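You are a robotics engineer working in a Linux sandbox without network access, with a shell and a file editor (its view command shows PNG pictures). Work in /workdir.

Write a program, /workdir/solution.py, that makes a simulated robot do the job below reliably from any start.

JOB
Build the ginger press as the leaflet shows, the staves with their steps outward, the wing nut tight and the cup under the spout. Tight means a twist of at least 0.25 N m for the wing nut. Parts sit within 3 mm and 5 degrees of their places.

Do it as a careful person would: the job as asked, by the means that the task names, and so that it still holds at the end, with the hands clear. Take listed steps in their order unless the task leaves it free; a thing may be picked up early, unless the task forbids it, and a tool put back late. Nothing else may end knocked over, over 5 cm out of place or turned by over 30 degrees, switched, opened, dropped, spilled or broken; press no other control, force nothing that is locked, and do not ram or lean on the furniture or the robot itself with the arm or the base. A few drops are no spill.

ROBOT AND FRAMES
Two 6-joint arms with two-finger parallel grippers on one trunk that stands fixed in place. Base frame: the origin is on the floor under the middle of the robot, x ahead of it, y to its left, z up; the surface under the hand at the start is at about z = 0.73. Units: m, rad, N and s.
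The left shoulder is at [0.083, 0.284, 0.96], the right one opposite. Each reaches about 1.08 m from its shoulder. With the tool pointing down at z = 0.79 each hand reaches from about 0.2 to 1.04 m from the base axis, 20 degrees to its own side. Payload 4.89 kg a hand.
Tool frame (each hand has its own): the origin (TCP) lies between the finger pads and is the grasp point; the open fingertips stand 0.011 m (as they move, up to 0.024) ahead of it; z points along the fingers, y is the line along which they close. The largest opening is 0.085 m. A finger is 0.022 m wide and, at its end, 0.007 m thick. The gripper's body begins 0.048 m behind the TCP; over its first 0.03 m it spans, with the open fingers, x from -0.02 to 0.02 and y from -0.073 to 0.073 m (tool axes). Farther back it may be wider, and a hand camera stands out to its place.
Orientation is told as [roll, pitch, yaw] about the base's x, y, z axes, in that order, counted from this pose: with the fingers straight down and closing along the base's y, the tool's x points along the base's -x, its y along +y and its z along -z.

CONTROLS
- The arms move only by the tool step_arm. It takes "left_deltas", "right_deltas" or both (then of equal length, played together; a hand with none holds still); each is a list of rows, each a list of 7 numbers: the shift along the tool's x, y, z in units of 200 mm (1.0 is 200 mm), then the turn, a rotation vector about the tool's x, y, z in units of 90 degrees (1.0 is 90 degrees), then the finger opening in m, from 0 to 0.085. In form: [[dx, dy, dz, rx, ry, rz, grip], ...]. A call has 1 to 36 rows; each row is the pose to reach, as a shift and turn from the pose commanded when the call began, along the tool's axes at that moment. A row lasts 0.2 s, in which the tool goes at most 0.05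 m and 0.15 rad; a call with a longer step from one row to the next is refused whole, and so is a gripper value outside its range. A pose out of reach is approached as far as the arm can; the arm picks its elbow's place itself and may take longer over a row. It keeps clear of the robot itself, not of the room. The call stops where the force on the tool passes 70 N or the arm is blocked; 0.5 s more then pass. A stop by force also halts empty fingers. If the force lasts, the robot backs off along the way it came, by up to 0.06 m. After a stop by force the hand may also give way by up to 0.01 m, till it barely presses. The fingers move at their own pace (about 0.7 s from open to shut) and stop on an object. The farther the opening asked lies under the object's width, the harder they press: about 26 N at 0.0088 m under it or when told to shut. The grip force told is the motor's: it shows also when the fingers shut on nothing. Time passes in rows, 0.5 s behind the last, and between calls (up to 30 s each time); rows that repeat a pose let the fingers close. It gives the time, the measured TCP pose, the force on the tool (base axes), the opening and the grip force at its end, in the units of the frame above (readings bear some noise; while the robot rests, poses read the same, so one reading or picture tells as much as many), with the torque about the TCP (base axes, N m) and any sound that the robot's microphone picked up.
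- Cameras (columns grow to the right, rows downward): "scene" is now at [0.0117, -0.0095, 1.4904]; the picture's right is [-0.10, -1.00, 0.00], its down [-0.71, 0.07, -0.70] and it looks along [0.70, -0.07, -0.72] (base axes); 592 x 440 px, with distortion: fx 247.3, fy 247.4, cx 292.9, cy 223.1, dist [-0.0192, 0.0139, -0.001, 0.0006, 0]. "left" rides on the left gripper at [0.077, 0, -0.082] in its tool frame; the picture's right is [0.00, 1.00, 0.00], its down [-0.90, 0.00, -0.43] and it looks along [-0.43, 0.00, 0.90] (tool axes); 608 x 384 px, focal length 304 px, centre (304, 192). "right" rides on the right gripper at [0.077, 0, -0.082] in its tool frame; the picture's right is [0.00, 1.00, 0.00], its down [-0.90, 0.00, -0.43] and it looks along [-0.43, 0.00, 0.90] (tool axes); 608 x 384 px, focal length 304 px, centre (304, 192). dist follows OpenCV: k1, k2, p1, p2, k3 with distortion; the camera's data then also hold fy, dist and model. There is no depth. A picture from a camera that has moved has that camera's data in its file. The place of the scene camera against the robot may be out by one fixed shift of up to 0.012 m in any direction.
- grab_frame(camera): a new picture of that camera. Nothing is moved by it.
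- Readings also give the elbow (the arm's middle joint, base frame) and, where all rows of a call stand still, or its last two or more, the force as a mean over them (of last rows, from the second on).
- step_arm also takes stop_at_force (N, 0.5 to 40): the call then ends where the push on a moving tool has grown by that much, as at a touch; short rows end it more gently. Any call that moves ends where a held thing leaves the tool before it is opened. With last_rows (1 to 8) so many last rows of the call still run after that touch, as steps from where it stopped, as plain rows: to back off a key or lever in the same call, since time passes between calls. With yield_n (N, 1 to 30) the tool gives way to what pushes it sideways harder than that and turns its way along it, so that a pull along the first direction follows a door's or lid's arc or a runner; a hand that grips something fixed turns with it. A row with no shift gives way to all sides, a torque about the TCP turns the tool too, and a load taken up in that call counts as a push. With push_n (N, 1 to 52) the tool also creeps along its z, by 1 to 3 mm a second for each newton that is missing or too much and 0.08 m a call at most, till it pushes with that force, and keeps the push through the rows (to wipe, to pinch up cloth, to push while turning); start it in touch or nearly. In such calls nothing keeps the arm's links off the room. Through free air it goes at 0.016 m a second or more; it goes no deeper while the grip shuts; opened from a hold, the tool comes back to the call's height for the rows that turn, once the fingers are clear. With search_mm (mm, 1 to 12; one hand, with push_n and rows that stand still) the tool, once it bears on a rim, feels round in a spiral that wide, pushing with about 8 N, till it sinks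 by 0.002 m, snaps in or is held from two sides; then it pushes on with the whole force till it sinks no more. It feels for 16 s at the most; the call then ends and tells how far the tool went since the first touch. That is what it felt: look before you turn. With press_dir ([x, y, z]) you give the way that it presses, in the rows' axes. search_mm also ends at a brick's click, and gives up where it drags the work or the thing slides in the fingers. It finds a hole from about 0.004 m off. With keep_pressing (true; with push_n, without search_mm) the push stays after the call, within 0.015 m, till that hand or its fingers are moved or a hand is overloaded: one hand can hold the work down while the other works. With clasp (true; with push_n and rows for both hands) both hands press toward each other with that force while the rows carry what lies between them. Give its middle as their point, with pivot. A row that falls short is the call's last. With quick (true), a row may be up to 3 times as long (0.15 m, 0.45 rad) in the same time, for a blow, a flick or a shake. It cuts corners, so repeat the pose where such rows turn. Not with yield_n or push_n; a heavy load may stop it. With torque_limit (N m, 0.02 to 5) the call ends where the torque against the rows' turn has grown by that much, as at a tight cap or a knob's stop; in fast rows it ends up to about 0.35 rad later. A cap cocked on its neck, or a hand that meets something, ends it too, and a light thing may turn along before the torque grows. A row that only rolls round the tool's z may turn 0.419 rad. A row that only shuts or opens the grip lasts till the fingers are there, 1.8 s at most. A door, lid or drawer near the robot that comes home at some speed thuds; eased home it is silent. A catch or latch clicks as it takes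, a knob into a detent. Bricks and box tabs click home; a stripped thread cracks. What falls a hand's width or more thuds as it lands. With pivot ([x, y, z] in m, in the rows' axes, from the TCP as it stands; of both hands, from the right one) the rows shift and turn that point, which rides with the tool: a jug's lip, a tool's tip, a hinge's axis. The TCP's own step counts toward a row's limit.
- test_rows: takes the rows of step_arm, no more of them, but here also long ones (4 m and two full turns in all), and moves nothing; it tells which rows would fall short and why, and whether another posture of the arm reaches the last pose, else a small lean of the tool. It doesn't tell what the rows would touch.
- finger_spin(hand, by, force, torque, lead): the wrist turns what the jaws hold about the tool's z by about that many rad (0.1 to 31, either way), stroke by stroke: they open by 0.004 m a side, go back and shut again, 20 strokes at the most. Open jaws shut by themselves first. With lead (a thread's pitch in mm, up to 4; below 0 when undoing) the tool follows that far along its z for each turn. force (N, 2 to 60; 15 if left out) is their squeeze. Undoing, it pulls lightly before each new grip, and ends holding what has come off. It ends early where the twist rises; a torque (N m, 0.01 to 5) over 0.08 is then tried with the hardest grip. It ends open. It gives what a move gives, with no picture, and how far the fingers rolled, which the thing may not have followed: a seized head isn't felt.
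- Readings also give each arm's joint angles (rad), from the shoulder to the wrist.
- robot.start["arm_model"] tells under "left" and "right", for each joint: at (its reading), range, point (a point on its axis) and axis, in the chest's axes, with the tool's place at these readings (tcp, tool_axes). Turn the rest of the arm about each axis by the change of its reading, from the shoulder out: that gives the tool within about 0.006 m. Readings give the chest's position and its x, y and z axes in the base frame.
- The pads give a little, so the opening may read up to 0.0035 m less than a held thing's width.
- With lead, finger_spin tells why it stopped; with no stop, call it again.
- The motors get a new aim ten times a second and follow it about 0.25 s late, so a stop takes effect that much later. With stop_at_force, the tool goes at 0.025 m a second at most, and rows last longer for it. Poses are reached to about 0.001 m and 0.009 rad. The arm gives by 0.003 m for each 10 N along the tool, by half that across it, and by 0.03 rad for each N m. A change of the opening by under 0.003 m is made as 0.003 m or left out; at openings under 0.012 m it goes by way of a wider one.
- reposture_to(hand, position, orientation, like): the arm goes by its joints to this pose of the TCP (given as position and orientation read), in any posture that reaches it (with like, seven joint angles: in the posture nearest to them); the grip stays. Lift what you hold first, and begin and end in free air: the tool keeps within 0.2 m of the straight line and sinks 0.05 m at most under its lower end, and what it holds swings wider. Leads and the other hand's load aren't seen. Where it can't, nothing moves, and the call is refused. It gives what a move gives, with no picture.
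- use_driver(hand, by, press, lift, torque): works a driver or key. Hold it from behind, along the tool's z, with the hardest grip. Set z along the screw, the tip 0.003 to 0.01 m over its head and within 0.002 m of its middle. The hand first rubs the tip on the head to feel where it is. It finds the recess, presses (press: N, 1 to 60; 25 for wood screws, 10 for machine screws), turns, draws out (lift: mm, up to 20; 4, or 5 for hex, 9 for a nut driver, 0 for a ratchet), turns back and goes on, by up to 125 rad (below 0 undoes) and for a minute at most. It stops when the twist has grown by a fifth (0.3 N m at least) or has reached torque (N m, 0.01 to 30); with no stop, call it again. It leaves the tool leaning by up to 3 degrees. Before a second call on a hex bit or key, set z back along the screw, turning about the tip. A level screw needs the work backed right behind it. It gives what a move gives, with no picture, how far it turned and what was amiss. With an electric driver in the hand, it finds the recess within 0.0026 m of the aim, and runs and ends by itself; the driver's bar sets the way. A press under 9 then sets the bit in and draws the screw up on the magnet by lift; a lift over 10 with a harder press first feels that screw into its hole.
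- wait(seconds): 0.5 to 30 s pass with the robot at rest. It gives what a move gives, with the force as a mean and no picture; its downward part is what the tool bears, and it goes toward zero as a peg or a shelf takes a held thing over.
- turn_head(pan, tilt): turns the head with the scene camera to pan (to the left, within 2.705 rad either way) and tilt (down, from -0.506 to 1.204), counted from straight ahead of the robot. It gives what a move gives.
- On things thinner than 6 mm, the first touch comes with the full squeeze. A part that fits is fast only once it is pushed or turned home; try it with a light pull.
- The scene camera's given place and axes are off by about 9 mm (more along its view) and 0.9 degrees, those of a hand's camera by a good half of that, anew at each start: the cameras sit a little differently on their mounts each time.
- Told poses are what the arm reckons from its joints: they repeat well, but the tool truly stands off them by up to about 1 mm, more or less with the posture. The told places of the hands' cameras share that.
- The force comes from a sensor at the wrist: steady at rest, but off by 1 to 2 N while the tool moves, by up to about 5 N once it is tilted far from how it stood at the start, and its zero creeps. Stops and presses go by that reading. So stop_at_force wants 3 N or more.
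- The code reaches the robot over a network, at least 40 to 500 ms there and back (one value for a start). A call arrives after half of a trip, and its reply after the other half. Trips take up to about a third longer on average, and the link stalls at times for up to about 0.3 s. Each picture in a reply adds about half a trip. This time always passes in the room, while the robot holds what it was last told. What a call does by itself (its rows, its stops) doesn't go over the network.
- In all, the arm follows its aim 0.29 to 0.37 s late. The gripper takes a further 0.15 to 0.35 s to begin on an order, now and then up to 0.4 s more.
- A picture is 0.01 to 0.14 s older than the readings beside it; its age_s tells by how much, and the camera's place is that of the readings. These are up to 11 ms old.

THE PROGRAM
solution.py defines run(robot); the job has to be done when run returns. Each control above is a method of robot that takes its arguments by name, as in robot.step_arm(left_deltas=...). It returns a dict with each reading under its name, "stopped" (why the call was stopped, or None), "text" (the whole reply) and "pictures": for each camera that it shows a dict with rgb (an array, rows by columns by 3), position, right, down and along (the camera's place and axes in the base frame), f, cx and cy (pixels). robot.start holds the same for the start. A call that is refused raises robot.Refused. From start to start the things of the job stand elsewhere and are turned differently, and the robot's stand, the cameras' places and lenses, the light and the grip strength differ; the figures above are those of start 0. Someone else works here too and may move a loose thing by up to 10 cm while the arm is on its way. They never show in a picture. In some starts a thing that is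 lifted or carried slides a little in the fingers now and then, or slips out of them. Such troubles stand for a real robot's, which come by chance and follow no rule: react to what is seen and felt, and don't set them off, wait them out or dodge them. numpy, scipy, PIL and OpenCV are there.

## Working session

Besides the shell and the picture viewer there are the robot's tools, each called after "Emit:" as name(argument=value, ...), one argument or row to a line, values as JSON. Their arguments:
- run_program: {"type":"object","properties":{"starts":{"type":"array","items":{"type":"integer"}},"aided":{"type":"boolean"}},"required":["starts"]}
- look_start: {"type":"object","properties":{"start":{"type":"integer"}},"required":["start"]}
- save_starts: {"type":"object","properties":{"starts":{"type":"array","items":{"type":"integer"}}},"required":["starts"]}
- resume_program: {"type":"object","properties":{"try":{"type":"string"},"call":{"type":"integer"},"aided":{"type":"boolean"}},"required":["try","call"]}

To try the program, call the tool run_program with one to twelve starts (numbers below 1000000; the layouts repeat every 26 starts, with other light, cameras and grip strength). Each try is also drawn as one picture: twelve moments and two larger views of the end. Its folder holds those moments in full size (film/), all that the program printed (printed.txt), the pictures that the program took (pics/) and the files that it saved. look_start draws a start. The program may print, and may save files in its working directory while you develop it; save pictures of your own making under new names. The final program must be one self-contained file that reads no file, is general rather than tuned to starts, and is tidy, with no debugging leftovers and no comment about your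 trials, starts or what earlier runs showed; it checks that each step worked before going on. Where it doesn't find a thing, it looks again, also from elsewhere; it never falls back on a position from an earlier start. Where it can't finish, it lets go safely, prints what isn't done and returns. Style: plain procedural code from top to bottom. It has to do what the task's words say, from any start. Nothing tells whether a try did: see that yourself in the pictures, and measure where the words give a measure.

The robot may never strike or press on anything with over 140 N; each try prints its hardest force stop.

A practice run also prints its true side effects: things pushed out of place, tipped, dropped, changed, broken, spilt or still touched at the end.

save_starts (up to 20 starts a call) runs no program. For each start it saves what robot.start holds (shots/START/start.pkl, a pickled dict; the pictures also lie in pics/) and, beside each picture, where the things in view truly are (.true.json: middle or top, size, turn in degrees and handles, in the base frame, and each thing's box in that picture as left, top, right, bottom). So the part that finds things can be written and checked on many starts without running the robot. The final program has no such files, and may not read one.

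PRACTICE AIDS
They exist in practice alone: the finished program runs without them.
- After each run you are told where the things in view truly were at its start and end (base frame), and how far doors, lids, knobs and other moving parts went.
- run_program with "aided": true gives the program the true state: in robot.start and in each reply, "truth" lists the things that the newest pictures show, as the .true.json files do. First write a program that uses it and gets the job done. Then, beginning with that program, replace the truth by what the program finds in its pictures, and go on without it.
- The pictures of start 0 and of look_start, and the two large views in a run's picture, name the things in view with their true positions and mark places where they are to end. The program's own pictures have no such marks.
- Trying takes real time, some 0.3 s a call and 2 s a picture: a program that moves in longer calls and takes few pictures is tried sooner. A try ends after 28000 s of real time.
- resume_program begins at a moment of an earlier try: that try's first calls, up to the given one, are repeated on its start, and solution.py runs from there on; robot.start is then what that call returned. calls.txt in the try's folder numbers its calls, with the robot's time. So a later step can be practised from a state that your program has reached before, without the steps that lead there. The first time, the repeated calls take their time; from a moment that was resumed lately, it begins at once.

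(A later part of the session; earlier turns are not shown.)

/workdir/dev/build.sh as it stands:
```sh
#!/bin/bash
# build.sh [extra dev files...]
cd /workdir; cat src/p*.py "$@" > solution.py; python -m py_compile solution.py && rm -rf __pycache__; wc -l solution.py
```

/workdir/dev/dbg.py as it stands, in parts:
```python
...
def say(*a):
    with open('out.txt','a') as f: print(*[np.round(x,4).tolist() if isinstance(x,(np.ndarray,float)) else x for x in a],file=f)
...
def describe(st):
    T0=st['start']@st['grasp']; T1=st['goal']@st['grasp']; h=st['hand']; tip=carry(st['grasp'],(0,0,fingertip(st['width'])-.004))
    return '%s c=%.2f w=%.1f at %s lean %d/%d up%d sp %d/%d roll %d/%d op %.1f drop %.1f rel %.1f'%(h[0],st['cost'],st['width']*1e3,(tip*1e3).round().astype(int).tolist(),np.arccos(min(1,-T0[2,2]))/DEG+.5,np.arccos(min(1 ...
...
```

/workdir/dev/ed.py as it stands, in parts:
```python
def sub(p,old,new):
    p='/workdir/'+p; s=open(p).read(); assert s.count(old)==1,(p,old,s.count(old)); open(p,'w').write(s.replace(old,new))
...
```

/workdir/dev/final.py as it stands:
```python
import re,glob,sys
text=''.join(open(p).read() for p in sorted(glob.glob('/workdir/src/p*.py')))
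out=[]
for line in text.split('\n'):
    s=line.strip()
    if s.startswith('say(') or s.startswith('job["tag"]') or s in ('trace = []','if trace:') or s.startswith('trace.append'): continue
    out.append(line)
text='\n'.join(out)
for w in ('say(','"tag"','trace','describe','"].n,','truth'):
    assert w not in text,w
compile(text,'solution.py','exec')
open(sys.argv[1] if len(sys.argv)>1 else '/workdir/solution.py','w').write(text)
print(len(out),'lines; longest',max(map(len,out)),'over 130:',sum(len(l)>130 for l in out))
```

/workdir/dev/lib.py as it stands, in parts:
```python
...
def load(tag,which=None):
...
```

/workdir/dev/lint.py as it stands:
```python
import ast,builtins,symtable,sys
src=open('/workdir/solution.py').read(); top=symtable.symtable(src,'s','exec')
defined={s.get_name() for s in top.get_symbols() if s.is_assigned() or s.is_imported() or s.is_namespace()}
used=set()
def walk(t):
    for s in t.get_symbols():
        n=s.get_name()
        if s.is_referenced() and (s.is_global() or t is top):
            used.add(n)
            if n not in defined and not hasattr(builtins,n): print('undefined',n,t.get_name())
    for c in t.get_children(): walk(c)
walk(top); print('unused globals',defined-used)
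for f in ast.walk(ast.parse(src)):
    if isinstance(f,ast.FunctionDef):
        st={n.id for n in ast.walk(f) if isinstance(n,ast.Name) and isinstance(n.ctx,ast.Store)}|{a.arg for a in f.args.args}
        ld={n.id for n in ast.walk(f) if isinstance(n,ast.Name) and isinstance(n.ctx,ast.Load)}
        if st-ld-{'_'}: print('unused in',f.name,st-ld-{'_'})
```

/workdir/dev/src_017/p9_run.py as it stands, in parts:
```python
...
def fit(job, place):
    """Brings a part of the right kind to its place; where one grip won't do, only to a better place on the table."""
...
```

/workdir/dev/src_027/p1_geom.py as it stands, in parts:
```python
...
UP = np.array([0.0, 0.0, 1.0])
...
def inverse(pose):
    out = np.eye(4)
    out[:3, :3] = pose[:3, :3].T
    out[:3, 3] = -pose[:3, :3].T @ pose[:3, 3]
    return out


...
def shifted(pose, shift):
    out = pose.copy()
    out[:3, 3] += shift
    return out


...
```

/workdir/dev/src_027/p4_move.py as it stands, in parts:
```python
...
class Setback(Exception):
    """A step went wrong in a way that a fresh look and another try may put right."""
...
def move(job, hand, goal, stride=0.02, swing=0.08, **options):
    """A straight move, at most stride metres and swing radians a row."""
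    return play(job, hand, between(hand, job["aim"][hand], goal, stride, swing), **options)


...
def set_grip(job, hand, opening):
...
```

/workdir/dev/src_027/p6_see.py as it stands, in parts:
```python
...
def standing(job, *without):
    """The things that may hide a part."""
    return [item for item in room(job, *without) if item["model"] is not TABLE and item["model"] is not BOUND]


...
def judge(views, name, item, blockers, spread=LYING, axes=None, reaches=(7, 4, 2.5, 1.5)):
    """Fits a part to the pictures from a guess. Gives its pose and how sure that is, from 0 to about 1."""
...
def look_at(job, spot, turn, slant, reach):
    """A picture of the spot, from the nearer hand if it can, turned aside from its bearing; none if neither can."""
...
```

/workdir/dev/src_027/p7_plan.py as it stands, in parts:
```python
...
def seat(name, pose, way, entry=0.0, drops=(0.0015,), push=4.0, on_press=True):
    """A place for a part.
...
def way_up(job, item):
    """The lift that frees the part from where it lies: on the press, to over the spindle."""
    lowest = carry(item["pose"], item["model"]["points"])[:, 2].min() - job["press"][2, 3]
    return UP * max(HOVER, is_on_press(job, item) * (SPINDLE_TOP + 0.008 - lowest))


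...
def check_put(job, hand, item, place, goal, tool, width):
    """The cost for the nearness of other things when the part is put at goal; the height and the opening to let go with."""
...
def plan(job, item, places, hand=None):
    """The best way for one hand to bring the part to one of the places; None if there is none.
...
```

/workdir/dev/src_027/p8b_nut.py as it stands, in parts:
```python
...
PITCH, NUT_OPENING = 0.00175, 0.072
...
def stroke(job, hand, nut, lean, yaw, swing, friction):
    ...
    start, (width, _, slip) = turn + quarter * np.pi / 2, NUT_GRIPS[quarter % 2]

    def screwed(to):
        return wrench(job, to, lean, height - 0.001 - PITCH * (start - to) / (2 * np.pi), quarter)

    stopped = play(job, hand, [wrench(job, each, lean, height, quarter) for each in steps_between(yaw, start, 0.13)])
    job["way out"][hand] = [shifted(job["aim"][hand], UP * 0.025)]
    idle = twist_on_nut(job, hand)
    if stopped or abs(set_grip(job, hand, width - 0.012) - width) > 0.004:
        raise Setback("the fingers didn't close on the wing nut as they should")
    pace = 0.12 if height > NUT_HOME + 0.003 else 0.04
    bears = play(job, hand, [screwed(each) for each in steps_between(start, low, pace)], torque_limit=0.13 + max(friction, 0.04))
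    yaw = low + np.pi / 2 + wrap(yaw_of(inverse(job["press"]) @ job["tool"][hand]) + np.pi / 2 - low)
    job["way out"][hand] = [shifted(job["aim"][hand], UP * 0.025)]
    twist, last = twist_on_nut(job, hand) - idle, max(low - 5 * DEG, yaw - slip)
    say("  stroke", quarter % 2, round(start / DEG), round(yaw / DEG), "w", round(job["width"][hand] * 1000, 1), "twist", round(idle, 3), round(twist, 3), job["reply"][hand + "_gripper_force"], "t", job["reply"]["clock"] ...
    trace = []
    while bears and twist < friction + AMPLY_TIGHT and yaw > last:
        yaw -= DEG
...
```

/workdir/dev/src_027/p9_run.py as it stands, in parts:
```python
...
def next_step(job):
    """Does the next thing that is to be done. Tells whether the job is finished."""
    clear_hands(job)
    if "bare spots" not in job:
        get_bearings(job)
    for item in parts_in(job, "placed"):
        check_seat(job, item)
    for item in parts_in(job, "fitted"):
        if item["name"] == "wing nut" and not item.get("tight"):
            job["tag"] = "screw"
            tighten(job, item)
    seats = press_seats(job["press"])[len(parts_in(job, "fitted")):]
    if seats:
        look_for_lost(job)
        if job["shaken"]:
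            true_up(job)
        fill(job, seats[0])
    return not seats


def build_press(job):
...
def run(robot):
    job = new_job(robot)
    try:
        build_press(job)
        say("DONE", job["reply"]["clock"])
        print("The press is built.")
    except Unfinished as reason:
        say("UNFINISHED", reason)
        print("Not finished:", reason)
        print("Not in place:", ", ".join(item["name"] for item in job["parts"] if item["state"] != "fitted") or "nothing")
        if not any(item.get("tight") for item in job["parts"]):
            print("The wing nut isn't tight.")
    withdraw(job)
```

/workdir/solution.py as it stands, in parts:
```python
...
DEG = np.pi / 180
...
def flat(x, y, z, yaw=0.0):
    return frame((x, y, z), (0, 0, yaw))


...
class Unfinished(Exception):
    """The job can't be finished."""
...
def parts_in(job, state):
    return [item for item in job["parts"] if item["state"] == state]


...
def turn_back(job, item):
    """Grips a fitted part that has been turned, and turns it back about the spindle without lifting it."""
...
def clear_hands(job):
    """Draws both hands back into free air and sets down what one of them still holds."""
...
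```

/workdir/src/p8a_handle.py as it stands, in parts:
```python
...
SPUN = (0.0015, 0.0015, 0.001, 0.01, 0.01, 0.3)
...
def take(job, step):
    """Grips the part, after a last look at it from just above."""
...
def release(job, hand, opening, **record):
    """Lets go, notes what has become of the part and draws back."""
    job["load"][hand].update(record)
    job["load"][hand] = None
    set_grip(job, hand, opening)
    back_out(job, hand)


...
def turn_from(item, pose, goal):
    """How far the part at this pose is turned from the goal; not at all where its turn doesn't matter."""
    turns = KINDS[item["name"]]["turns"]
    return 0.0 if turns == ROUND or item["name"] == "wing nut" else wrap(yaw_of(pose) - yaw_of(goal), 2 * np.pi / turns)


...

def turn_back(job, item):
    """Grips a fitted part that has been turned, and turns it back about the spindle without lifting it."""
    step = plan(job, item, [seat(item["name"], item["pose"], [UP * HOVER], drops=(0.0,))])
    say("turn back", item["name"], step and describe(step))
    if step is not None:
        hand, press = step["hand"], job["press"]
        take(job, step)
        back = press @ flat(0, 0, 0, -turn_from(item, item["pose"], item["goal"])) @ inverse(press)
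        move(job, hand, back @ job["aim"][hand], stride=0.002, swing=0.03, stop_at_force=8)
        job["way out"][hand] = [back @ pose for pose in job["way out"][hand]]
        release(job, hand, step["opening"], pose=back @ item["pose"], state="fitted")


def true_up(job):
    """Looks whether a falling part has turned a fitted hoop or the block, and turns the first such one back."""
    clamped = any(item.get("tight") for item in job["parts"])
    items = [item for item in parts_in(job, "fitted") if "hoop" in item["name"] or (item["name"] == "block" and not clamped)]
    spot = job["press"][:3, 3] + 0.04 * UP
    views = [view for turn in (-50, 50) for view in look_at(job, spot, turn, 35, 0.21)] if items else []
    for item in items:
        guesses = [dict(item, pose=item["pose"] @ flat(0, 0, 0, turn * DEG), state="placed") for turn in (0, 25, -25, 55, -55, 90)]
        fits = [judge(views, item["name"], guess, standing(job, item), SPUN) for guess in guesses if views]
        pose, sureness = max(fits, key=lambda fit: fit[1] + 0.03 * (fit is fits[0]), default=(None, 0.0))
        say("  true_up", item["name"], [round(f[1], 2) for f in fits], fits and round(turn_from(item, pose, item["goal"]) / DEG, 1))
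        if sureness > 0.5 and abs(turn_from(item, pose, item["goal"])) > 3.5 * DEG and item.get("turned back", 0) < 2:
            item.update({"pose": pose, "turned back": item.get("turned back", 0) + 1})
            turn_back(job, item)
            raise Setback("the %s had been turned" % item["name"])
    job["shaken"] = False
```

View /workdir/view/a.png

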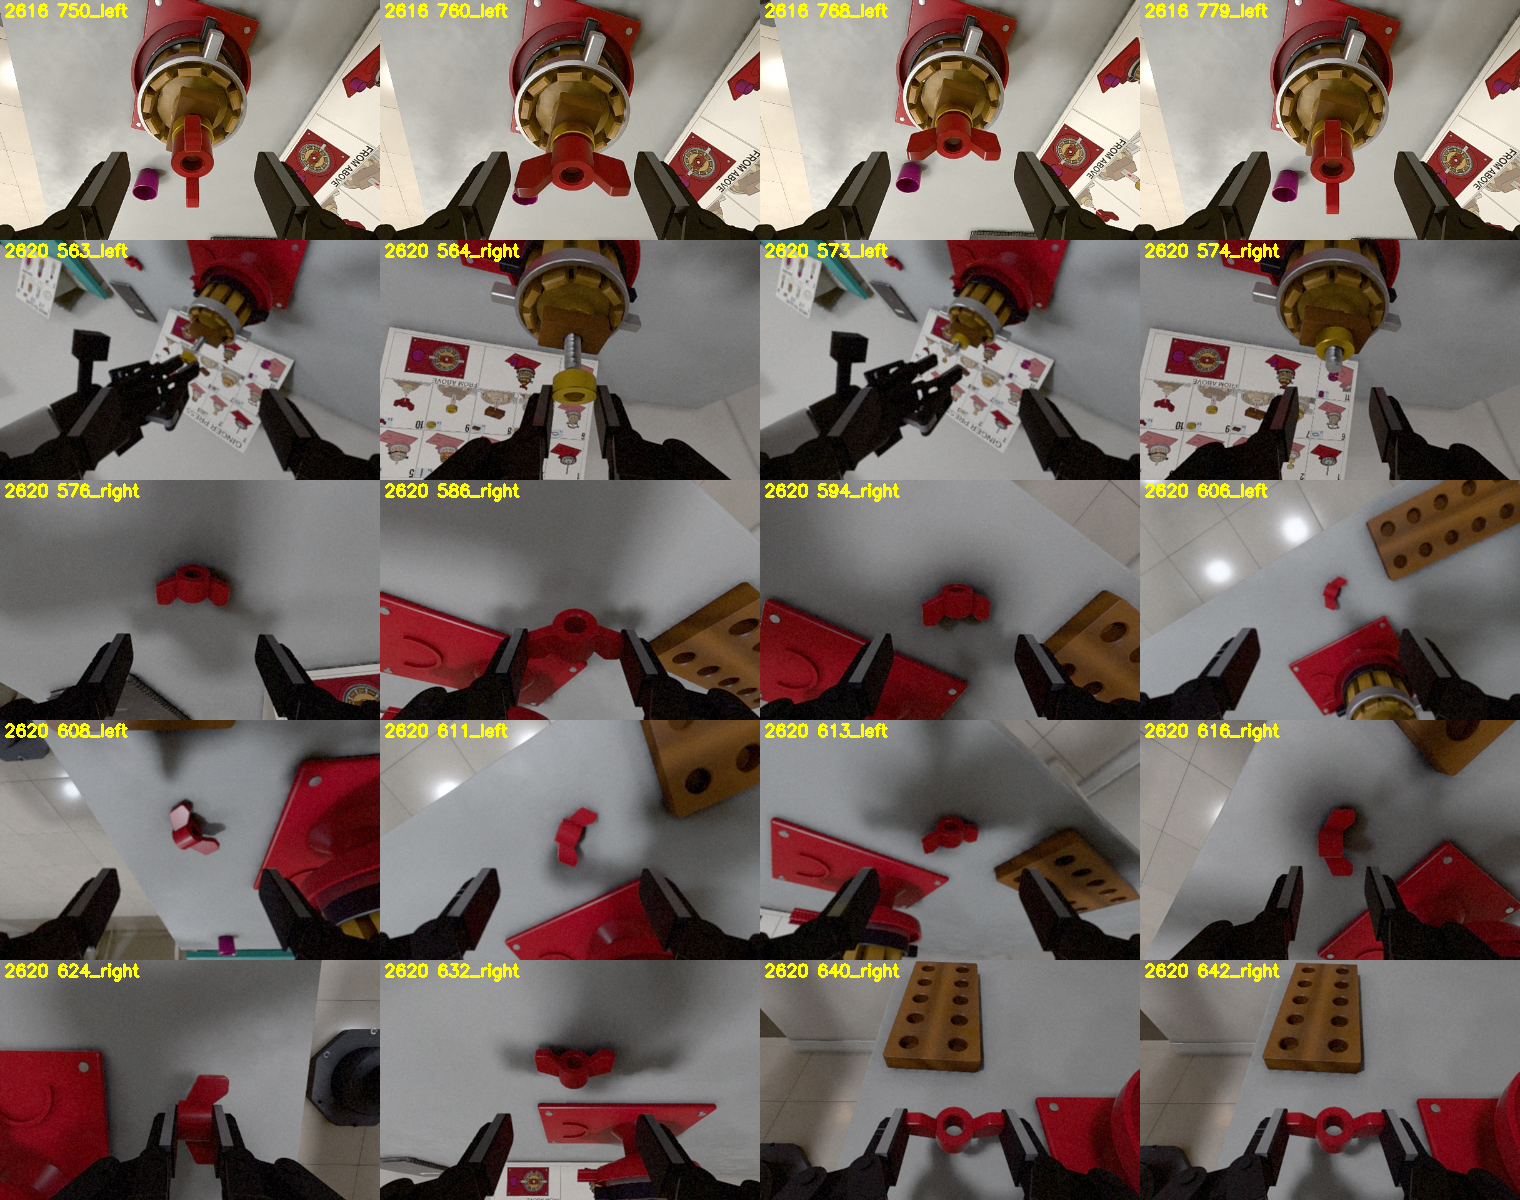

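```bash
cd /workdir; cat > /tmp/e8.py <<'EOF'
exec(open('dev/ed.py').read())
sub('src/p8b_nut.py','''> 0.004:
        raise Setback("the fingers didn't close on the wing nut''','''> 0.004:
        set_grip(job, hand, NUT_OPENING)
        raise Setback("the fingers didn't close on the wing nut''')
EOF
python3 /tmp/e8.py; grep -n "v12[5-9]\|v13[0-6]" runs/026_start35/out.txt | head -3; awk '/v125 /{f=1} f{print; n++} n>42{exit}' runs/026_start35/out.txt | cut -c1-190; sed -n '512,524p' runs/026_start35/calls.txt
```

```text
328:    v125 r call 493
331:    v126 l call 503
333:    v127 r call 504
    v125 r call 493
  seen wing nut 0.76 [-0.1, 1.1, 0.1] [0.0, 0.0, 0.4]
  grip 24.0 24.2 36.4 [-0.7, -0.7, 0.8] [-0.1, -0.5, -0.2]
    v126 l call 503
    anchor left [0.3, 0.2, -1.0] 41
    v127 r call 504
    anchor right [-0.1, 0.1, -0.1] 15
  in hand 2 0.72 0.72 [-0.3, -0.3, 0.1] [0.2, -0.2, 0.3] foot [0.5, -0.2, -0.1] w 24.2
INJECT wing nut [0.8246, -0.0082, 0.9487]
SETBACK the wing nut slipped out of the right hand
   # 510 step_arm  heard: thud
    v128 r call 511
    v129 r call 513
    v130 r call 515
    v131 r call 517
    identify wing nut 2 0.8
  search_round wing nut loose 0.8 ([0.6579, -0.0399, 0.7424], [0.03, -1.0, 0.01], -99)
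wing nut t=1145 call 517 ('table', [0.704, -0.212, 0.742]) r c=1.01 w=57.4 at [0, 0, 19] lean 2/0 up0 sp 214/238 roll -31/-35 op 75.4 drop 0.0 rel 75.4
    v132 r call 519
  seen wing nut 0.76 [-0.2, -0.1, 0.1] [-0.0, 0.0, 0.1]
  grip 57.4 58.1 35.4 [-0.4, 0.0, 0.3] [0.2, 0.2, 0.1]
    v133 r call 527
  in hand 1 0.81 0.81 [0.5, -0.8, -0.2] [0.1, 2.3, -0.1] foot [-1.0, -0.4, 1.0] w 58.1
   # 530 step_arm STOP stopped in row 9 (right hand): the force on the tool changed by as much as was asked; the  
  lowered 1.5
wing nut t=1179 call 533 ('table', [0.817, -0.24, 0.73]) r c=4.80 w=57.4 at [0, 4, 15] lean 45/45 up0 sp 80/169 roll -20/104 op 75.4 drop 0.0 rel 75.4
    v134 r call 535
  seen wing nut 0.71 [1.3, 1.4, 0.1] [0.0, -0.0, 0.1]
  grip 57.4 58.1 35.4 [0.5, -0.6, 1.1] [0.1, 0.2, 0.2]
    v135 r call 542
  in hand 1 0.79 0.79 [1.7, -0.4, 0.1] [0.0, 0.3, 0.1] foot [0.4, -1.3, -1.3] w 58.1
   # 545 step_arm STOP stopped in row 10 (right hand): the force on the tool changed by as much as was asked; the 
  lowered 0.1
wing nut t=1208 call 548 press r c=0.43 w=24.0 at [0, 0, 12] lean 15/15 up0 sp 213/90 roll -3/0 op 42.0 drop -1.0 rel 42.0
    v136 r call 550
  seen wing nut 0.69 [-1.0, -1.6, 0.0] [0.0, 0.0, -0.2]
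  grip 24.0 24.2 35.2 [-1.4, -0.3, 0.2] [-0.2, 0.3, 0.1]
    v137 l call 557
    anchor left [0.2, 0.3, -0.8] 42
    v138 r call 558
    anchor right [-0.1, 0.4, -0.0] 19
  in hand 2 0.74 0.74 [-0.3, -0.3, 0.4] [-0.2, 0.2, -0.1] foot [0.4, -0.2, -0.3] w 24.2
   # 561 step_arm STOP stopped in row 5 (right hand): the force on the tool changed by as much as was asked; the  
512 1135.2 s step_arm
513 1135.3 s grab_frame
514 1140.0 s step_arm
515 1140.0 s grab_frame
516 1145.0 s step_arm
517 1145.0 s grab_frame
518 1156.8 s step_arm
519 1156.9 s grab_frame
520 1158.1 s step_arm
521 1159.0 s step_arm
522 1161.3 s step_arm
523 1162.8 s step_arm
524 1163.9 s wait
```

```bash
cd /workdir; python3 dev/mkresume.py 026_start35 c517; cat > dev/tu.py <<'EOF'

_gb=get_bearings; _PH=[0]
def get_bearings(job):
    _gb(job); job['shaken']=True; job['tag']='tu'
    for p in parts_in(job,'fitted'): p.setdefault('goal',p['pose'])
def _truth():
    say('TRUTH',[(t['name'],t.get('turn')) for t in (_TRUTH[0] or []) if 'hoop' in t['name'] or 'block' in t['name']])
def fill(job,place):
    _PH[0]+=1; _truth()
    if _PH[0]>1: raise Unfinished('test over')
    for name,deg in (('narrow hoop',-17),('wide hoop',12)):
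        it=[p for p in job['parts'] if p['name']==name][0]; goal=it['goal']; it['goal']=goal@flat(0,0,0,deg*DEG)
        try: turn_back(job,it)
        except Setback as e: say('prelude',e); clear_hands(job)
        it.update(goal=goal,pose=goal,state='fitted')
    job['shaken']=True
EOF
dev/build.sh dev/dbg.py dev/resume.py dev/tu.py; python3 - <<'EOF'
import pickle
f=open('/workdir/runs/026_start35/views.pkl','rb'); 
for i in range(100): v=pickle.load(f)
print(v['truth'][0]); print([(p['name'],'goal' in p) for p in v['parts'] if p['state']=='fitted'][-3:])
EOF
```

```text
/workdir/runs/026_start35 call 517 wing nut 1145.0
2597 solution.py
{'name': 'stave', 'centre': [0.792, -0.005, 0.835], 'size': [0.011, 0.016, 0.078], 'yaw': 180.0, 'tilt': 0, 'foot_top_z': [0.796, 0.874]}
[('puck', True), ('puck', True), ('wide hoop', True)]
```

```bash
cd /workdir; sed -i "s/t.get('turn')/t.get('yaw'),t.get('tilt'),t.get('centre')/" dev/tu.py; dev/build.sh dev/dbg.py dev/resume.py dev/tu.py
```

```text
2597 solution.py
```

Emit:
resume_program(
  try="026_start35",
  call=517,
  aided=true,
)

```text
start 35: the program ran to its end; ended at 1333 s after 58 calls; force stops 0; side effects: none; picture: runs/028_start35/film.png
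truly, at the start (base frame, m): stave middle [0.636, 0.311, 0.774], turned 12.0 degrees; stave middle [0.645, 0.27, 0.774], turned 12.0 degrees; stave middle [0.653, 0.229, 0.774], turned 12.0 degrees; stave middle [0.662, 0.188, 0.774], turned 12.0 degrees; stave middle [0.67, 0.147, 0.774], turned 12.0 degrees; stave middle [0.69, 0.322, 0.774], turned 12.0 degrees; stave middle [0.699, 0.281, 0.774], turned 12.0 degrees; stave middle [0.707, 0.24, 0.774], turned 12.0 degrees; stave middle [0.716, 0.199, 0.774], turned 12.0 degrees; stave middle [0.724, 0.158, 0.774], turned 12.0 degrees; wide hoop middle [0.95, 0.162, 0.737], turned 133.0 degrees; narrow hoop middle [0.831, 0.363, 0.737], turned 16.0 degrees; puck of grated ginger middle [0.765, -0.262, 0.74], turned -148.0 degrees; puck of grated ginger middle [0.94, -0.455, 0.74], turned -130.0 degrees; pressing plate middle [0.979, 0.002, 0.744], turned 41.0 degrees; pressing block middle [0.683, -0.011, 0.738], turned -120.0 degrees
truly, at the end (base frame, m): stave middle [0.792, -0.005, 0.835], turned 179.0 degrees; stave middle [0.799, 0.017, 0.835], turned 143.0 degrees; stave middle [0.818, -0.041, 0.835], turned -108.0 degrees; stave middle [0.861, 0.017, 0.835], turned 36.0 degrees; stave middle [0.842, -0.041, 0.835], turned -72.0 degrees; stave middle [0.818, 0.031, 0.835], turned 108.0 degrees; stave middle [0.842, 0.03, 0.835], turned 72.0 degrees; stave middle [0.799, -0.027, 0.835], turned -144.0 degrees; stave middle [0.861, -0.027, 0.835], turned -36.0 degrees; stave middle [0.868, -0.005, 0.835], turned 0.0 degrees; wide hoop middle [0.83, -0.007, 0.817], turned -168.0 degrees; narrow hoop middle [0.877, 0.084, 0.776], turned -163.0 degrees; puck of grated ginger middle [0.829, -0.003,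 0.82], turned -135.0 degrees; pressing plate middle [0.83, -0.006, 0.864], turned 14.0 degrees; pressing block middle [0.83, -0.006, 0.886], turned -91.0 degrees; thrust ring middle [0.83, -0.006, 0.9], turned -126.0 degrees
Trying again: the block had been turned
Trying again: the wide hoop had been turned
Trying again: the wide hoop had been turned
Not finished: test over
Not in place: wing nut, cup
The wing nut isn't tight.
```

```bash
cd /workdir; python3 dev/final.py; cut -c1-260 runs/028_start35/out.txt; python3 - <<'EOF'
import pickle,cv2,numpy as np
f=open('/workdir/runs/028_start35/views.pkl','rb'); T=[]
while True:
    try: v=pickle.load(f)
    except EOFError: break
    im=cv2.imdecode(v['rgb'],1)[...,::-1]; im=cv2.resize(np.uint8(255*(im/255.)**.7),(380,240)); cv2.putText(im,'v%d %s c%d'%(v['n'],v['hand'],v['call']),(4,16),0,.55,(0,255,255),2); T.append(im)
    print(v['n'],[(t['name'][:6],t['yaw'],t['tilt'],t['centre']) for t in v['truth'] or [] if 'hoop' in t['name']])
while len(T)%4: T.append(0*T[0])
cv2.imwrite('/workdir/view/a.png',np.vstack([np.hstack(T[i:i+4]) for i in range(0,len(T),4)]))
EOF
```

```text
2497 lines; longest 140 over 130: 6
    v0 r call 519
    v1 r call 521
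  true_up wide hoop [0.66, 0.63, 0.54, 0.49, 0.46, 0.45] 0.0
  true_up narrow hoop [0.66, 0.66, 0.64, 0.46, 0.44, 0.45] -0.2
  true_up block [0.7, 0.72, 0.33, 0.38, 0.32, 0.34] 13.7
turn back block r c=0.98 w=50.0 at [0, 0, 10] lean 15/15 up0 sp 96/96 roll -6/-6 op 68.0 drop 0.0 rel 68.0
    v2 r call 523
  seen block 0.74 [-0.2, 0.1, 0.0] [-0.0, -0.0, -0.2]
  grip 50.0 49.9 36.0 [-0.7, -0.3, 1.1] [-0.3, -0.0, -0.6]
SETBACK the block had been turned
    v3 r call 535
    v4 r call 537
  true_up wide hoop [0.64, 0.61, 0.48, 0.44, 0.44, 0.43] 0.0
  true_up narrow hoop [0.66, 0.7, 0.68, 0.46, 0.49, 0.5] -0.0
  true_up block [0.76, 0.37, 0.4, 0.35, 0.32, 0.3] -0.5
TRUTH [('wide hoop', -180.0, 0, [0.83, -0.007, 0.817]), ('narrow hoop', 180.0, 0, [0.829, -0.006, 0.862]), ('pressing block', -90.0, 0, [0.83, -0.006, 0.886])]
turn back narrow hoop r c=0.92 w=9.0 at [58, 0, 9] lean 0/0 up0 sp 61/61 roll -105/-105 op 27.0 drop 0.0 rel 27.0
    v5 r call 540
  seen narrow hoop 0.71 [-1.0, -1.0, 0.0] [-0.0, -0.0, -0.1]
  grip 9.0 10.1 36.0 [-0.2, 0.2, 0.3] [0.6, 0.6, 0.1]
turn back wide hoop l c=2.93 w=9.0 at [68, 0, 6] lean 30/30 up1 sp 122/122 roll 97/97 op 27.0 drop 0.0 rel 27.0
    v6 l call 552
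  seen wide hoop 0.71 [0.0, -0.9, -0.0] [-0.0, -0.0, 0.5]
  grip 9.0 10.1 35.6 [-1.2, -1.2, 0.8] [-0.0, -0.2, -0.1]
    v7 r call 564
    v8 r call 566
  true_up wide hoop [0.69, 0.65, 0.5, 0.52, 0.51, 0.46] 11.6
turn back wide hoop None
SETBACK the wide hoop had been turned
    v9 r call 568
    v10 r call 570
  true_up wide hoop [0.62, 0.54, 0.61, 0.43, 0.44, 0.44] 11.8
turn back wide hoop None
SETBACK the wide hoop had been turned
    v11 r call 572
    v12 r call 574
  true_up wide hoop [0.55, 0.54, 0.59, 0.45, 0.44, 0.44] 11.8
  true_up narrow hoop [0.18, 0.15, 0.21, 0.14, 0.17, 0.19] -26.2
  true_up block [0.76, 0.46, 0.36, 0.34, 0.31, 0.28] -1.0
TRUTH [('wide hoop', -168.0, 0, [0.83, -0.007, 0.817]), ('narrow hoop', -163.0, 90, [0.877, 0.084, 0.776]), ('pressing block', -91.0, 0, [0.83, -0.006, 0.886])]
UNFINISHED test over
0 [('wide h', -180.0, 0, [0.83, -0.007, 0.817]), ('narrow', 180.0, 0, [0.829, -0.006, 0.862])]
1 [('wide h', -180.0, 0, [0.83, -0.007, 0.817]), ('narrow', 180.0, 0, [0.829, -0.006, 0.862])]
2 [('wide h', -180.0, 0, [0.83, -0.007, 0.817]), ('narrow', 180.0, 0, [0.829, -0.006, 0.862])]
3 [('wide h', -180.0, 0, [0.83, -0.007, 0.817]), ('narrow', 180.0, 0, [0.829, -0.006, 0.862])]
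4 [('wide h', -180.0, 0, [0.83, -0.007, 0.817]), ('narrow', 180.0, 0, [0.829, -0.006, 0.862])]
5 [('wide h', -180.0, 0, [0.83, -0.007, 0.817]), ('narrow', 180.0, 0, [0.829, -0.006, 0.862])]
6 [('wide h', 180.0, 0, [0.83, -0.006, 0.817]), ('narrow', 163.0, 0, [0.83, -0.005, 0.862])]
7 [('wide h', -168.0, 0, [0.83, -0.007, 0.817]), ('narrow', -163.0, 90, [0.877, 0.084, 0.776])]
8 [('wide h', -168.0, 0, [0.83, -0.007, 0.817]), ('narrow', -163.0, 90, [0.877, 0.084, 0.776])]
9 [('wide h', -168.0, 0, [0.83, -0.007, 0.817]), ('narrow', -163.0, 90, [0.877, 0.084, 0.776])]
10 [('wide h', -168.0, 0, [0.83, -0.007, 0.817]), ('narrow', -163.0, 90, [0.877, 0.084, 0.776])]
11 [('wide h', -168.0, 0, [0.83, -0.007, 0.817]), ('narrow', -163.0, 90, [0.877, 0.084, 0.776])]
12 [('wide h', -168.0, 0, [0.83, -0.007, 0.817]), ('narrow', -163.0, 90, [0.877, 0.084, 0.776])]
```

View /workdir/view/a.png

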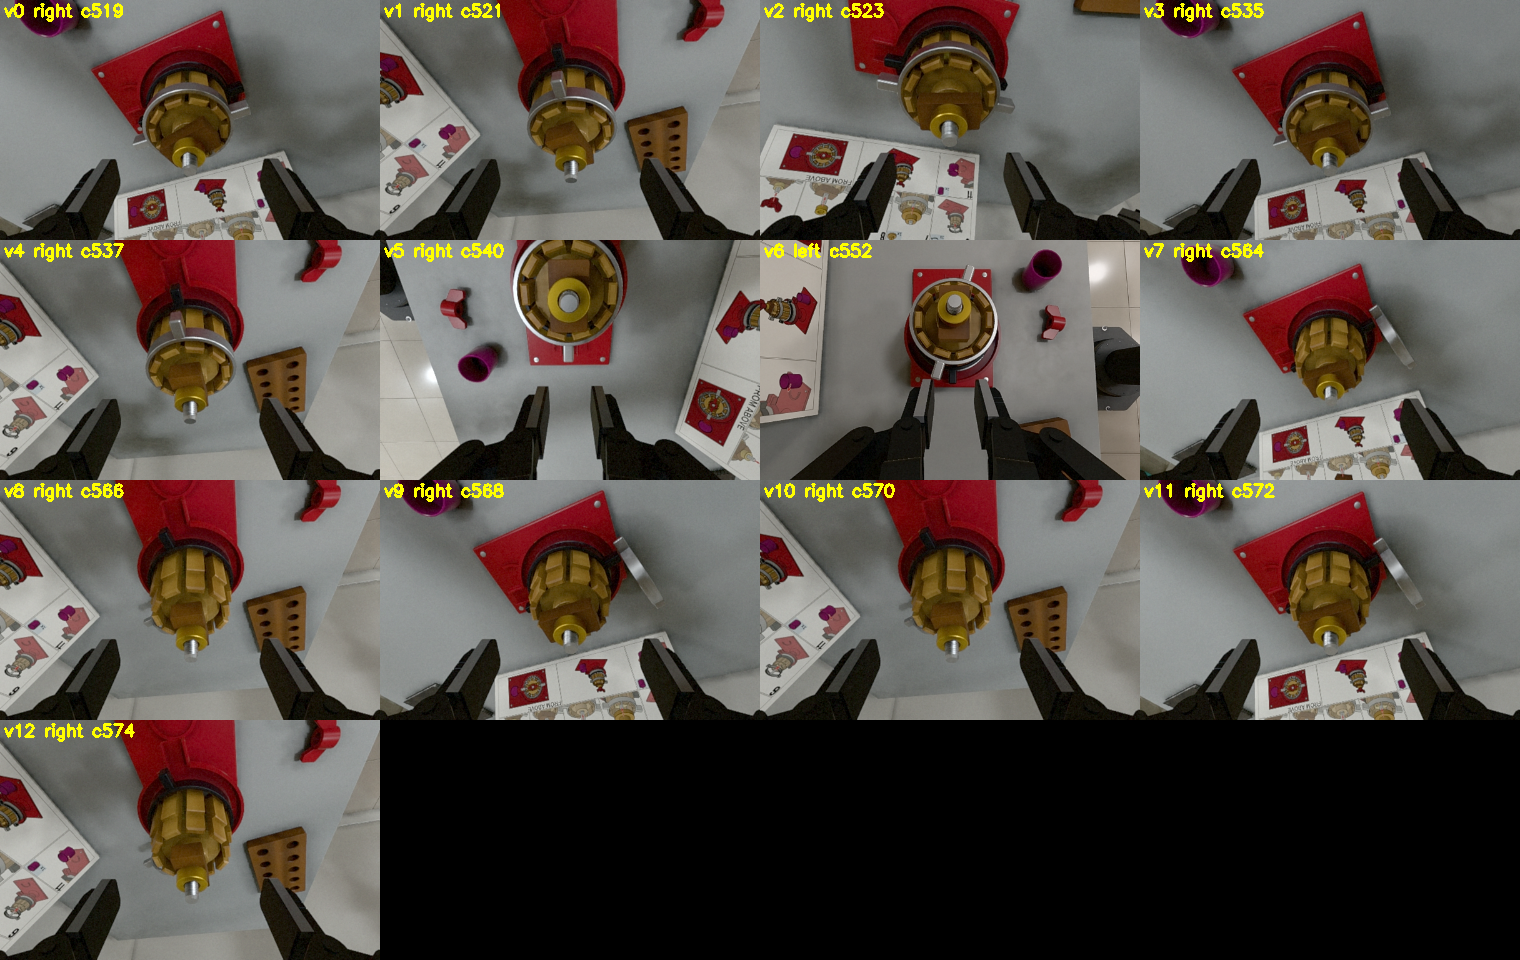

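```bash
cd /workdir; cat > /tmp/e9.py <<'EOF'
p='src/p8a_handle.py'; t=open(p).read()
t=t[:t.index('def turn_back(')]+'''def turn_back(job, item):
    """Grips a fitted part that has been turned and turns it back about the spindle, if there is room for the fingers."""
    back = job["press"] @ flat(0, 0, 0, -turn_from(item, item["pose"], item["goal"])) @ inverse(job["press"])
    place = seat(item["name"], back @ item["pose"], [way_up(job, item)], drops=(0.0,))
    step = plan(job, item, [place])
    say("turn back", item["name"], step and describe(step))
    if step is None:
        return
    hand, goal = step["hand"], back @ step["start"]
    details = check_put(job, hand, item, place, goal, goal @ step["grasp"], step["width"])[1]
    if details is not None:
        take(job, step)
        stopped = move(job, hand, back @ job["aim"][hand], stride=0.002, swing=0.03, stop_at_force=8)
        job["way out"][hand] = [shifted(job["aim"][hand], place["way"][0])]
        release(job, hand, details[1], pose=item["pose"] if stopped else goal, state="fitted")


def true_up(job):
    """Looks whether a falling part has knocked the block or a hoop, and turns the uppermost turned one back."""
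    clamped = any(item.get("tight") for item in job["parts"])
    items = [item for item in parts_in(job, "fitted") if "hoop" in item["name"] or (item["name"] == "block" and not clamped)]
    spot = job["press"][:3, 3] + 0.04 * UP
    views = [view for turn in (-50, 50) for view in look_at(job, spot, turn, 35, 0.21)] if items else []
    for item in reversed(items) if views else ():
        guesses = [dict(item, pose=item["pose"] @ flat(0, 0, 0, turn * DEG), state="placed") for turn in (0, 25, -25, 55, -55, 90)]
        fits = [judge(views, item["name"], guess, standing(job, item), SPUN) for guess in guesses]
        pose, sureness = max(fits, key=lambda fit: fit[1] + 0.03 * (fit is fits[0]))
        say("  true_up", item["name"], [round(f[1], 2) for f in fits], fits and round(turn_from(item, pose, item["goal"]) / DEG, 1))
        turned = sureness > 0.5 and abs(turn_from(item, pose, item["goal"])) > 3.5 * DEG
        item["knocked"] = turned or sureness < 0.3
        if turned and item.get("turned back", 0) < 2:
            item.update({"pose": pose, "turned back": item.get("turned back", 0) + 1})
            turn_back(job, item)
            raise Setback("the %s had been turned" % item["name"])
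    job["shaken"] = False
'''
open(p,'w').write(t)
exec(open('dev/ed.py').read())
sub('src/p9_run.py','''        fill(job, seats[0])
    return not seats''','''        fill(job, seats[0])
    elif any(item.get("knocked") for item in job["parts"]):
        raise Unfinished("a fitted part has been knocked")
    return not seats''')
sub('src/p9_run.py','''        print("Not in place:", ", ".join(item["name"] for item in job["parts"] if item["state"] != "fitted") or "nothing")''',
'''        amiss = [item["name"] for item in job["parts"] if item["state"] != "fitted" or item.get("knocked")]
        print("Not in place:", ", ".join(amiss) or "nothing")''')
EOF
python3 /tmp/e9.py; cat > dev/tu.py <<'EOF'

_gb=get_bearings; _PH=[0]
def get_bearings(job):
    _gb(job); job['shaken']=True; job['tag']='tu'
def _truth():
    say('TRUTH',[(t['name'],t.get('yaw'),t.get('tilt'),t.get('centre')) for t in (_TRUTH[0] or []) if 'hoop' in t['name'] or 'block' in t['name']])
def fill(job,place):
    _PH[0]+=1; _truth()
    if _PH[0]>1: raise Unfinished('test over')
    keep=[]
    for name,deg in (('narrow hoop',-35),('wide hoop',12)):
        it=[p for p in job['parts'] if p['name']==name][0]; goal=it['goal']; it['goal']=goal@flat(0,0,0,deg*DEG); keep.append((it,goal))
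        try: turn_back(job,it)
        except Setback as e: say('prelude',e); clear_hands(job)
    for it,goal in keep: it.update(goal=goal,pose=goal,state='fitted')
    job['shaken']=True
EOF
dev/build.sh dev/dbg.py dev/resume.py dev/tu.py
```

```text
2606 solution.py
```

Emit:
resume_program(
  try="026_start35",
  call=517,
  aided=true,
)

```text
start 35: the program ran to its end; ended at 1287 s after 56 calls; force stops 0; side effects: none; picture: runs/029_start35/film.png
truly, at the start (base frame, m): stave middle [0.636, 0.311, 0.774], turned 12.0 degrees; stave middle [0.645, 0.27, 0.774], turned 12.0 degrees; stave middle [0.653, 0.229, 0.774], turned 12.0 degrees; stave middle [0.662, 0.188, 0.774], turned 12.0 degrees; stave middle [0.67, 0.147, 0.774], turned 12.0 degrees; stave middle [0.69, 0.322, 0.774], turned 12.0 degrees; stave middle [0.699, 0.281, 0.774], turned 12.0 degrees; stave middle [0.707, 0.24, 0.774], turned 12.0 degrees; stave middle [0.716, 0.199, 0.774], turned 12.0 degrees; stave middle [0.724, 0.158, 0.774], turned 12.0 degrees; wide hoop middle [0.95, 0.162, 0.737], turned 133.0 degrees; narrow hoop middle [0.831, 0.363, 0.737], turned 16.0 degrees; puck of grated ginger middle [0.765, -0.262, 0.74], turned -148.0 degrees; puck of grated ginger middle [0.94, -0.455, 0.74], turned -130.0 degrees; pressing plate middle [0.979, 0.002, 0.744], turned 41.0 degrees; pressing block middle [0.683, -0.011, 0.738], turned -120.0 degrees
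truly, at the end (base frame, m): stave middle [0.792, -0.005, 0.835], turned 179.0 degrees; stave middle [0.799, 0.017, 0.835], turned 144.0 degrees; stave middle [0.818, -0.041, 0.835], turned -109.0 degrees; stave middle [0.861, 0.017, 0.835], turned 36.0 degrees; stave middle [0.842, -0.041, 0.835], turned -73.0 degrees; stave middle [0.818, 0.031, 0.835], turned 108.0 degrees; stave middle [0.842, 0.031, 0.835], turned 73.0 degrees; stave middle [0.8, -0.028, 0.835], turned -145.0 degrees; stave middle [0.861, -0.027, 0.835], turned -36.0 degrees; stave middle [0.868, -0.005, 0.835], turned 0.0 degrees; wide hoop middle [0.83, -0.006, 0.817], turned 180.0 degrees; narrow hoop middle [0.83, -0.006, 0.862], turned 178.0 degrees; puck of grated ginger middle [0.829, -0.003, 0.82], turned -135.0 degrees; puck of grated ginger middle [0.83, -0.005, 0.84], turned -97.0 degrees; pressing plate middle [0.83, -0.006, 0.864], turned 14.0 degrees; pressing block middle [0.83, -0.006, 0.886], turned -90.0 degrees
Trying again: the block had been turned
Trying again: the narrow hoop had been turned
Not finished: test over
Not in place: wing nut, cup
The wing nut isn't tight.
```

```bash
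cd /workdir; python3 dev/final.py; python3 dev/lint.py; grep -v "^    v" runs/029_start35/out.txt | cut -c1-220; cp -r src dev/src_030; export OMP_NUM_THREADS=1; timeout 500 python3 dev/mock.py 020_start9 0.03 11 2>&1 | tail -4 | cut -c1-250; grep -c "say(\|_pk\|truth" solution.py
```

```text
2506 lines; longest 140 over 130: 6
unused globals {'run'}
  true_up block [0.68, 0.67, 0.31, 0.34, 0.31, 0.3] 13.8
turn back block r c=1.05 w=50.0 at [0, 0, 10] lean 15/15 up0 sp 97/91 roll -6/-20 op 68.0 drop 0.0 rel 68.0
  seen block 0.78 [0.1, 0.0, 0.0] [0.0, 0.0, -0.2]
  grip 50.0 49.9 35.8 [-0.8, 0.6, 0.7] [0.4, -0.1, -0.2]
SETBACK the block had been turned
  true_up block [0.76, 0.4, 0.32, 0.3, 0.37, 0.28] -0.4
  true_up narrow hoop [0.65, 0.66, 0.64, 0.46, 0.47, 0.46] -0.2
  true_up wide hoop [0.68, 0.61, 0.49, 0.49, 0.47, 0.45] -0.0
TRUTH [('wide hoop', -180.0, 0, [0.83, -0.007, 0.817]), ('narrow hoop', 180.0, 0, [0.829, -0.006, 0.862]), ('pressing block', -90.0, 0, [0.83, -0.006, 0.886])]
turn back narrow hoop r c=0.98 w=9.0 at [58, 0, 9] lean 0/0 up0 sp 61/86 roll -105/-142 op 27.0 drop 0.0 rel 27.0
  seen narrow hoop 0.74 [-0.9, -1.0, 0.0] [-0.0, -0.0, 0.2]
  grip 9.0 10.1 35.9 [-0.6, 0.3, 0.1] [0.3, 0.1, 0.6]
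turn back wide hoop r c=1.47 w=9.0 at [63, 0, 6] lean 15/15 up1 sp 100/72 roll -101/-88 op 20.0 drop 0.0 rel 27.0
  seen wide hoop 0.0 [0.1, -1.3, 0.1] [0.0, -0.0, 0.1]
prelude the wide hoop isn't where it was
  true_up block [0.73, 0.38, 0.33, 0.29, 0.33, 0.28] -0.5
  true_up narrow hoop [0.52, 0.48, 0.66, 0.51, 0.67, 0.5] -33.2
turn back narrow hoop r c=0.93 w=9.0 at [58, 0, 9] lean 0/0 up0 sp 86/62 roll -140/-105 op 27.0 drop 0.0 rel 27.0
  seen narrow hoop 0.8 [-1.5, 1.4, -0.2] [0.0, -0.0, -1.6]
  grip 9.0 10.1 35.8 [-0.4, -0.3, 0.0] [0.1, 0.1, 0.1]
SETBACK the narrow hoop had been turned
  true_up block [0.74, 0.39, 0.32, 0.3, 0.34, 0.28] -0.5
  true_up narrow hoop [0.67, 0.53, 0.67, 0.5, 0.45, 0.5] -1.7
  true_up wide hoop [0.68, 0.69, 0.67, 0.48, 0.46, 0.47] -0.2
TRUTH [('wide hoop', 180.0, 0, [0.83, -0.006, 0.817]), ('narrow hoop', 178.0, 0, [0.83, -0.006, 0.862]), ('pressing block', -90.0, 0, [0.83, -0.006, 0.886])]
UNFINISHED test over
020_start9 95s ['DONE 574.2'] relays 1 noobs 0 risk  sum 737 slowest route 2.0
0
```

```bash
cd /workdir; cat > /tmp/e10.py <<'EOF'
p='src/p8a_handle.py'; t=open(p).read()
a=t.index('    if details is not None:\n        take(job, step)'); b=t.index('def true_up(')
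t=t[:a]+'''    if details is None:
        return
    item["state"] = "placed"
    try:
        take(job, step)
        stopped = move(job, hand, back @ job["aim"][hand], stride=0.002, swing=0.03, stop_at_force=8)
        job["way out"][hand] = [shifted(job["aim"][hand], place["way"][0])]
        release(job, hand, details[1], pose=item["pose"] if stopped else goal, state="fitted")
    finally:
        item["state"], job["load"][hand] = "fitted", None


'''+t[b:]
open(p,'w').write(t)
EOF
python3 /tmp/e10.py; dev/build.sh dev/dbg.py dev/resume.py dev/tu.py
```

```text
2611 solution.py
```

Emit:
resume_program(
  try="026_start35",
  call=517,
  aided=true,
)

```text
start 35: the program ran to its end; ended at 1355 s after 73 calls; force stops 0; side effects: none; picture: runs/030_start35/film.png
truly, at the start (base frame, m): stave middle [0.636, 0.311, 0.774], turned 12.0 degrees; stave middle [0.645, 0.27, 0.774], turned 12.0 degrees; stave middle [0.653, 0.229, 0.774], turned 12.0 degrees; stave middle [0.662, 0.188, 0.774], turned 12.0 degrees; stave middle [0.67, 0.147, 0.774], turned 12.0 degrees; stave middle [0.69, 0.322, 0.774], turned 12.0 degrees; stave middle [0.699, 0.281, 0.774], turned 12.0 degrees; stave middle [0.707, 0.24, 0.774], turned 12.0 degrees; stave middle [0.716, 0.199, 0.774], turned 12.0 degrees; stave middle [0.724, 0.158, 0.774], turned 12.0 degrees; wide hoop middle [0.95, 0.162, 0.737], turned 133.0 degrees; narrow hoop middle [0.831, 0.363, 0.737], turned 16.0 degrees; puck of grated ginger middle [0.765, -0.262, 0.74], turned -148.0 degrees; puck of grated ginger middle [0.94, -0.455, 0.74], turned -130.0 degrees; pressing plate middle [0.979, 0.002, 0.744], turned 41.0 degrees; pressing block middle [0.683, -0.011, 0.738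], turned -120.0 degrees
truly, at the end (base frame, m): stave middle [0.792, -0.005, 0.835], turned 179.0 degrees; stave middle [0.8, 0.016, 0.835], turned 144.0 degrees; stave middle [0.818, -0.041, 0.835], turned -108.0 degrees; stave middle [0.861, 0.017, 0.835], turned 36.0 degrees; stave middle [0.842, -0.041, 0.835], turned -70.0 degrees; stave middle [0.818, 0.031, 0.835], turned 109.0 degrees; stave middle [0.842, 0.03, 0.835], turned 72.0 degrees; stave middle [0.799, -0.027, 0.835], turned -142.0 degrees; stave middle [0.861, -0.027, 0.835], turned -36.0 degrees; stave middle [0.868, -0.005, 0.835], turned 0.0 degrees; wide hoop middle [0.831, -0.006, 0.817], turned -168.0 degrees; narrow hoop middle [0.83, -0.006, 0.862], turned 179.0 degrees; puck of grated ginger middle [0.829, -0.003, 0.82], turned -135.0 degrees; puck of grated ginger middle [0.83, -0.005, 0.84], turned -97.0 degrees; pressing plate middle [0.831, -0.005, 0.864], turned 17.0 degrees; pressing block middle [0.831, -0.005, 0.886], turned -89.0 degrees
Trying again: the block had been turned
Trying again: the narrow hoop had been turned
Trying again: the wide hoop had been turned
Trying again: the wide hoop had been turned
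Not finished: test over
Not in place: wide hoop, wing nut, cup
The wing nut isn't tight.
```

```bash
cd /workdir; python3 dev/final.py; python3 dev/lint.py; grep -v "^    v" runs/030_start35/out.txt | cut -c1-200 | tail -28
```

```text
2511 lines; longest 140 over 130: 6
unused globals {'run'}
TRUTH [('wide hoop', -180.0, 0, [0.83, -0.007, 0.817]), ('narrow hoop', 180.0, 0, [0.829, -0.006, 0.862]), ('pressing block', -90.0, 0, [0.83, -0.006, 0.886])]
turn back narrow hoop r c=0.98 w=9.0 at [58, 0, 9] lean 0/0 up0 sp 61/86 roll -105/-142 op 27.0 drop 0.0 rel 27.0
  seen narrow hoop 0.71 [-0.9, -0.9, -0.0] [-0.0, -0.0, 0.1]
  grip 9.0 10.1 35.9 [-0.6, -0.1, 0.6] [0.5, 1.0, 0.2]
turn back wide hoop r c=1.47 w=9.0 at [63, 0, 6] lean 15/15 up1 sp 100/72 roll -101/-88 op 20.0 drop 0.0 rel 27.0
  seen wide hoop 0.72 [0.6, -0.8, 0.0] [0.0, -0.0, 0.0]
  grip 9.0 10.1 35.7 [-0.8, -0.1, 1.2] [1.2, 1.1, 0.2]
  true_up block [0.69, 0.37, 0.34, 0.32, 0.32, 0.25] -0.5
  true_up narrow hoop [0.49, 0.45, 0.68, 0.43, 0.66, 0.48] -34.5
turn back narrow hoop r c=0.92 w=9.0 at [58, 0, 9] lean 0/0 up0 sp 89/64 roll -141/-105 op 27.0 drop 0.0 rel 27.0
  seen narrow hoop 0.69 [0.2, 0.6, -0.3] [0.0, -0.0, 0.1]
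  grip 9.0 10.1 35.7 [-0.5, -0.4, 0.2] [0.5, 0.1, -0.4]
SETBACK the narrow hoop had been turned
  true_up block [0.7, 0.39, 0.38, 0.33, 0.33, 0.3] 0.9
  true_up narrow hoop [0.65, 0.48, 0.61, 0.48, 0.44, 0.47] -0.8
  true_up wide hoop [0.69, 0.7, 0.49, 0.51, 0.58, 0.54] 12.2
turn back wide hoop None
SETBACK the wide hoop had been turned
  true_up block [0.7, 0.4, 0.35, 0.33, 0.33, 0.29] 1.0
  true_up narrow hoop [0.65, 0.46, 0.63, 0.47, 0.46, 0.46] -0.7
  true_up wide hoop [0.59, 0.52, 0.63, 0.47, 0.52, 0.52] 12.4
turn back wide hoop None
SETBACK the wide hoop had been turned
  true_up block [0.7, 0.38, 0.32, 0.32, 0.32, 0.31] 0.9
  true_up narrow hoop [0.66, 0.67, 0.66, 0.46, 0.47, 0.46] -0.7
  true_up wide hoop [0.71, 0.58, 0.57, 0.52, 0.55, 0.58] 12.2
TRUTH [('wide hoop', -168.0, 0, [0.831, -0.006, 0.817]), ('narrow hoop', 179.0, 0, [0.83, -0.006, 0.862]), ('pressing block', -89.0, 0, [0.831, -0.005, 0.886])]
UNFINISHED test over
```

```bash
cd /workdir; cp -r src dev/src_031; cp solution.py dev/solution_031.py; grep -c "say(\|_pk\|truth\|open(" solution.py; tail -3 solution.py
```

```text
0
        if not any(item.get("tight") for item in job["parts"]):
            print("The wing nut isn't tight.")
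    withdraw(job)
```

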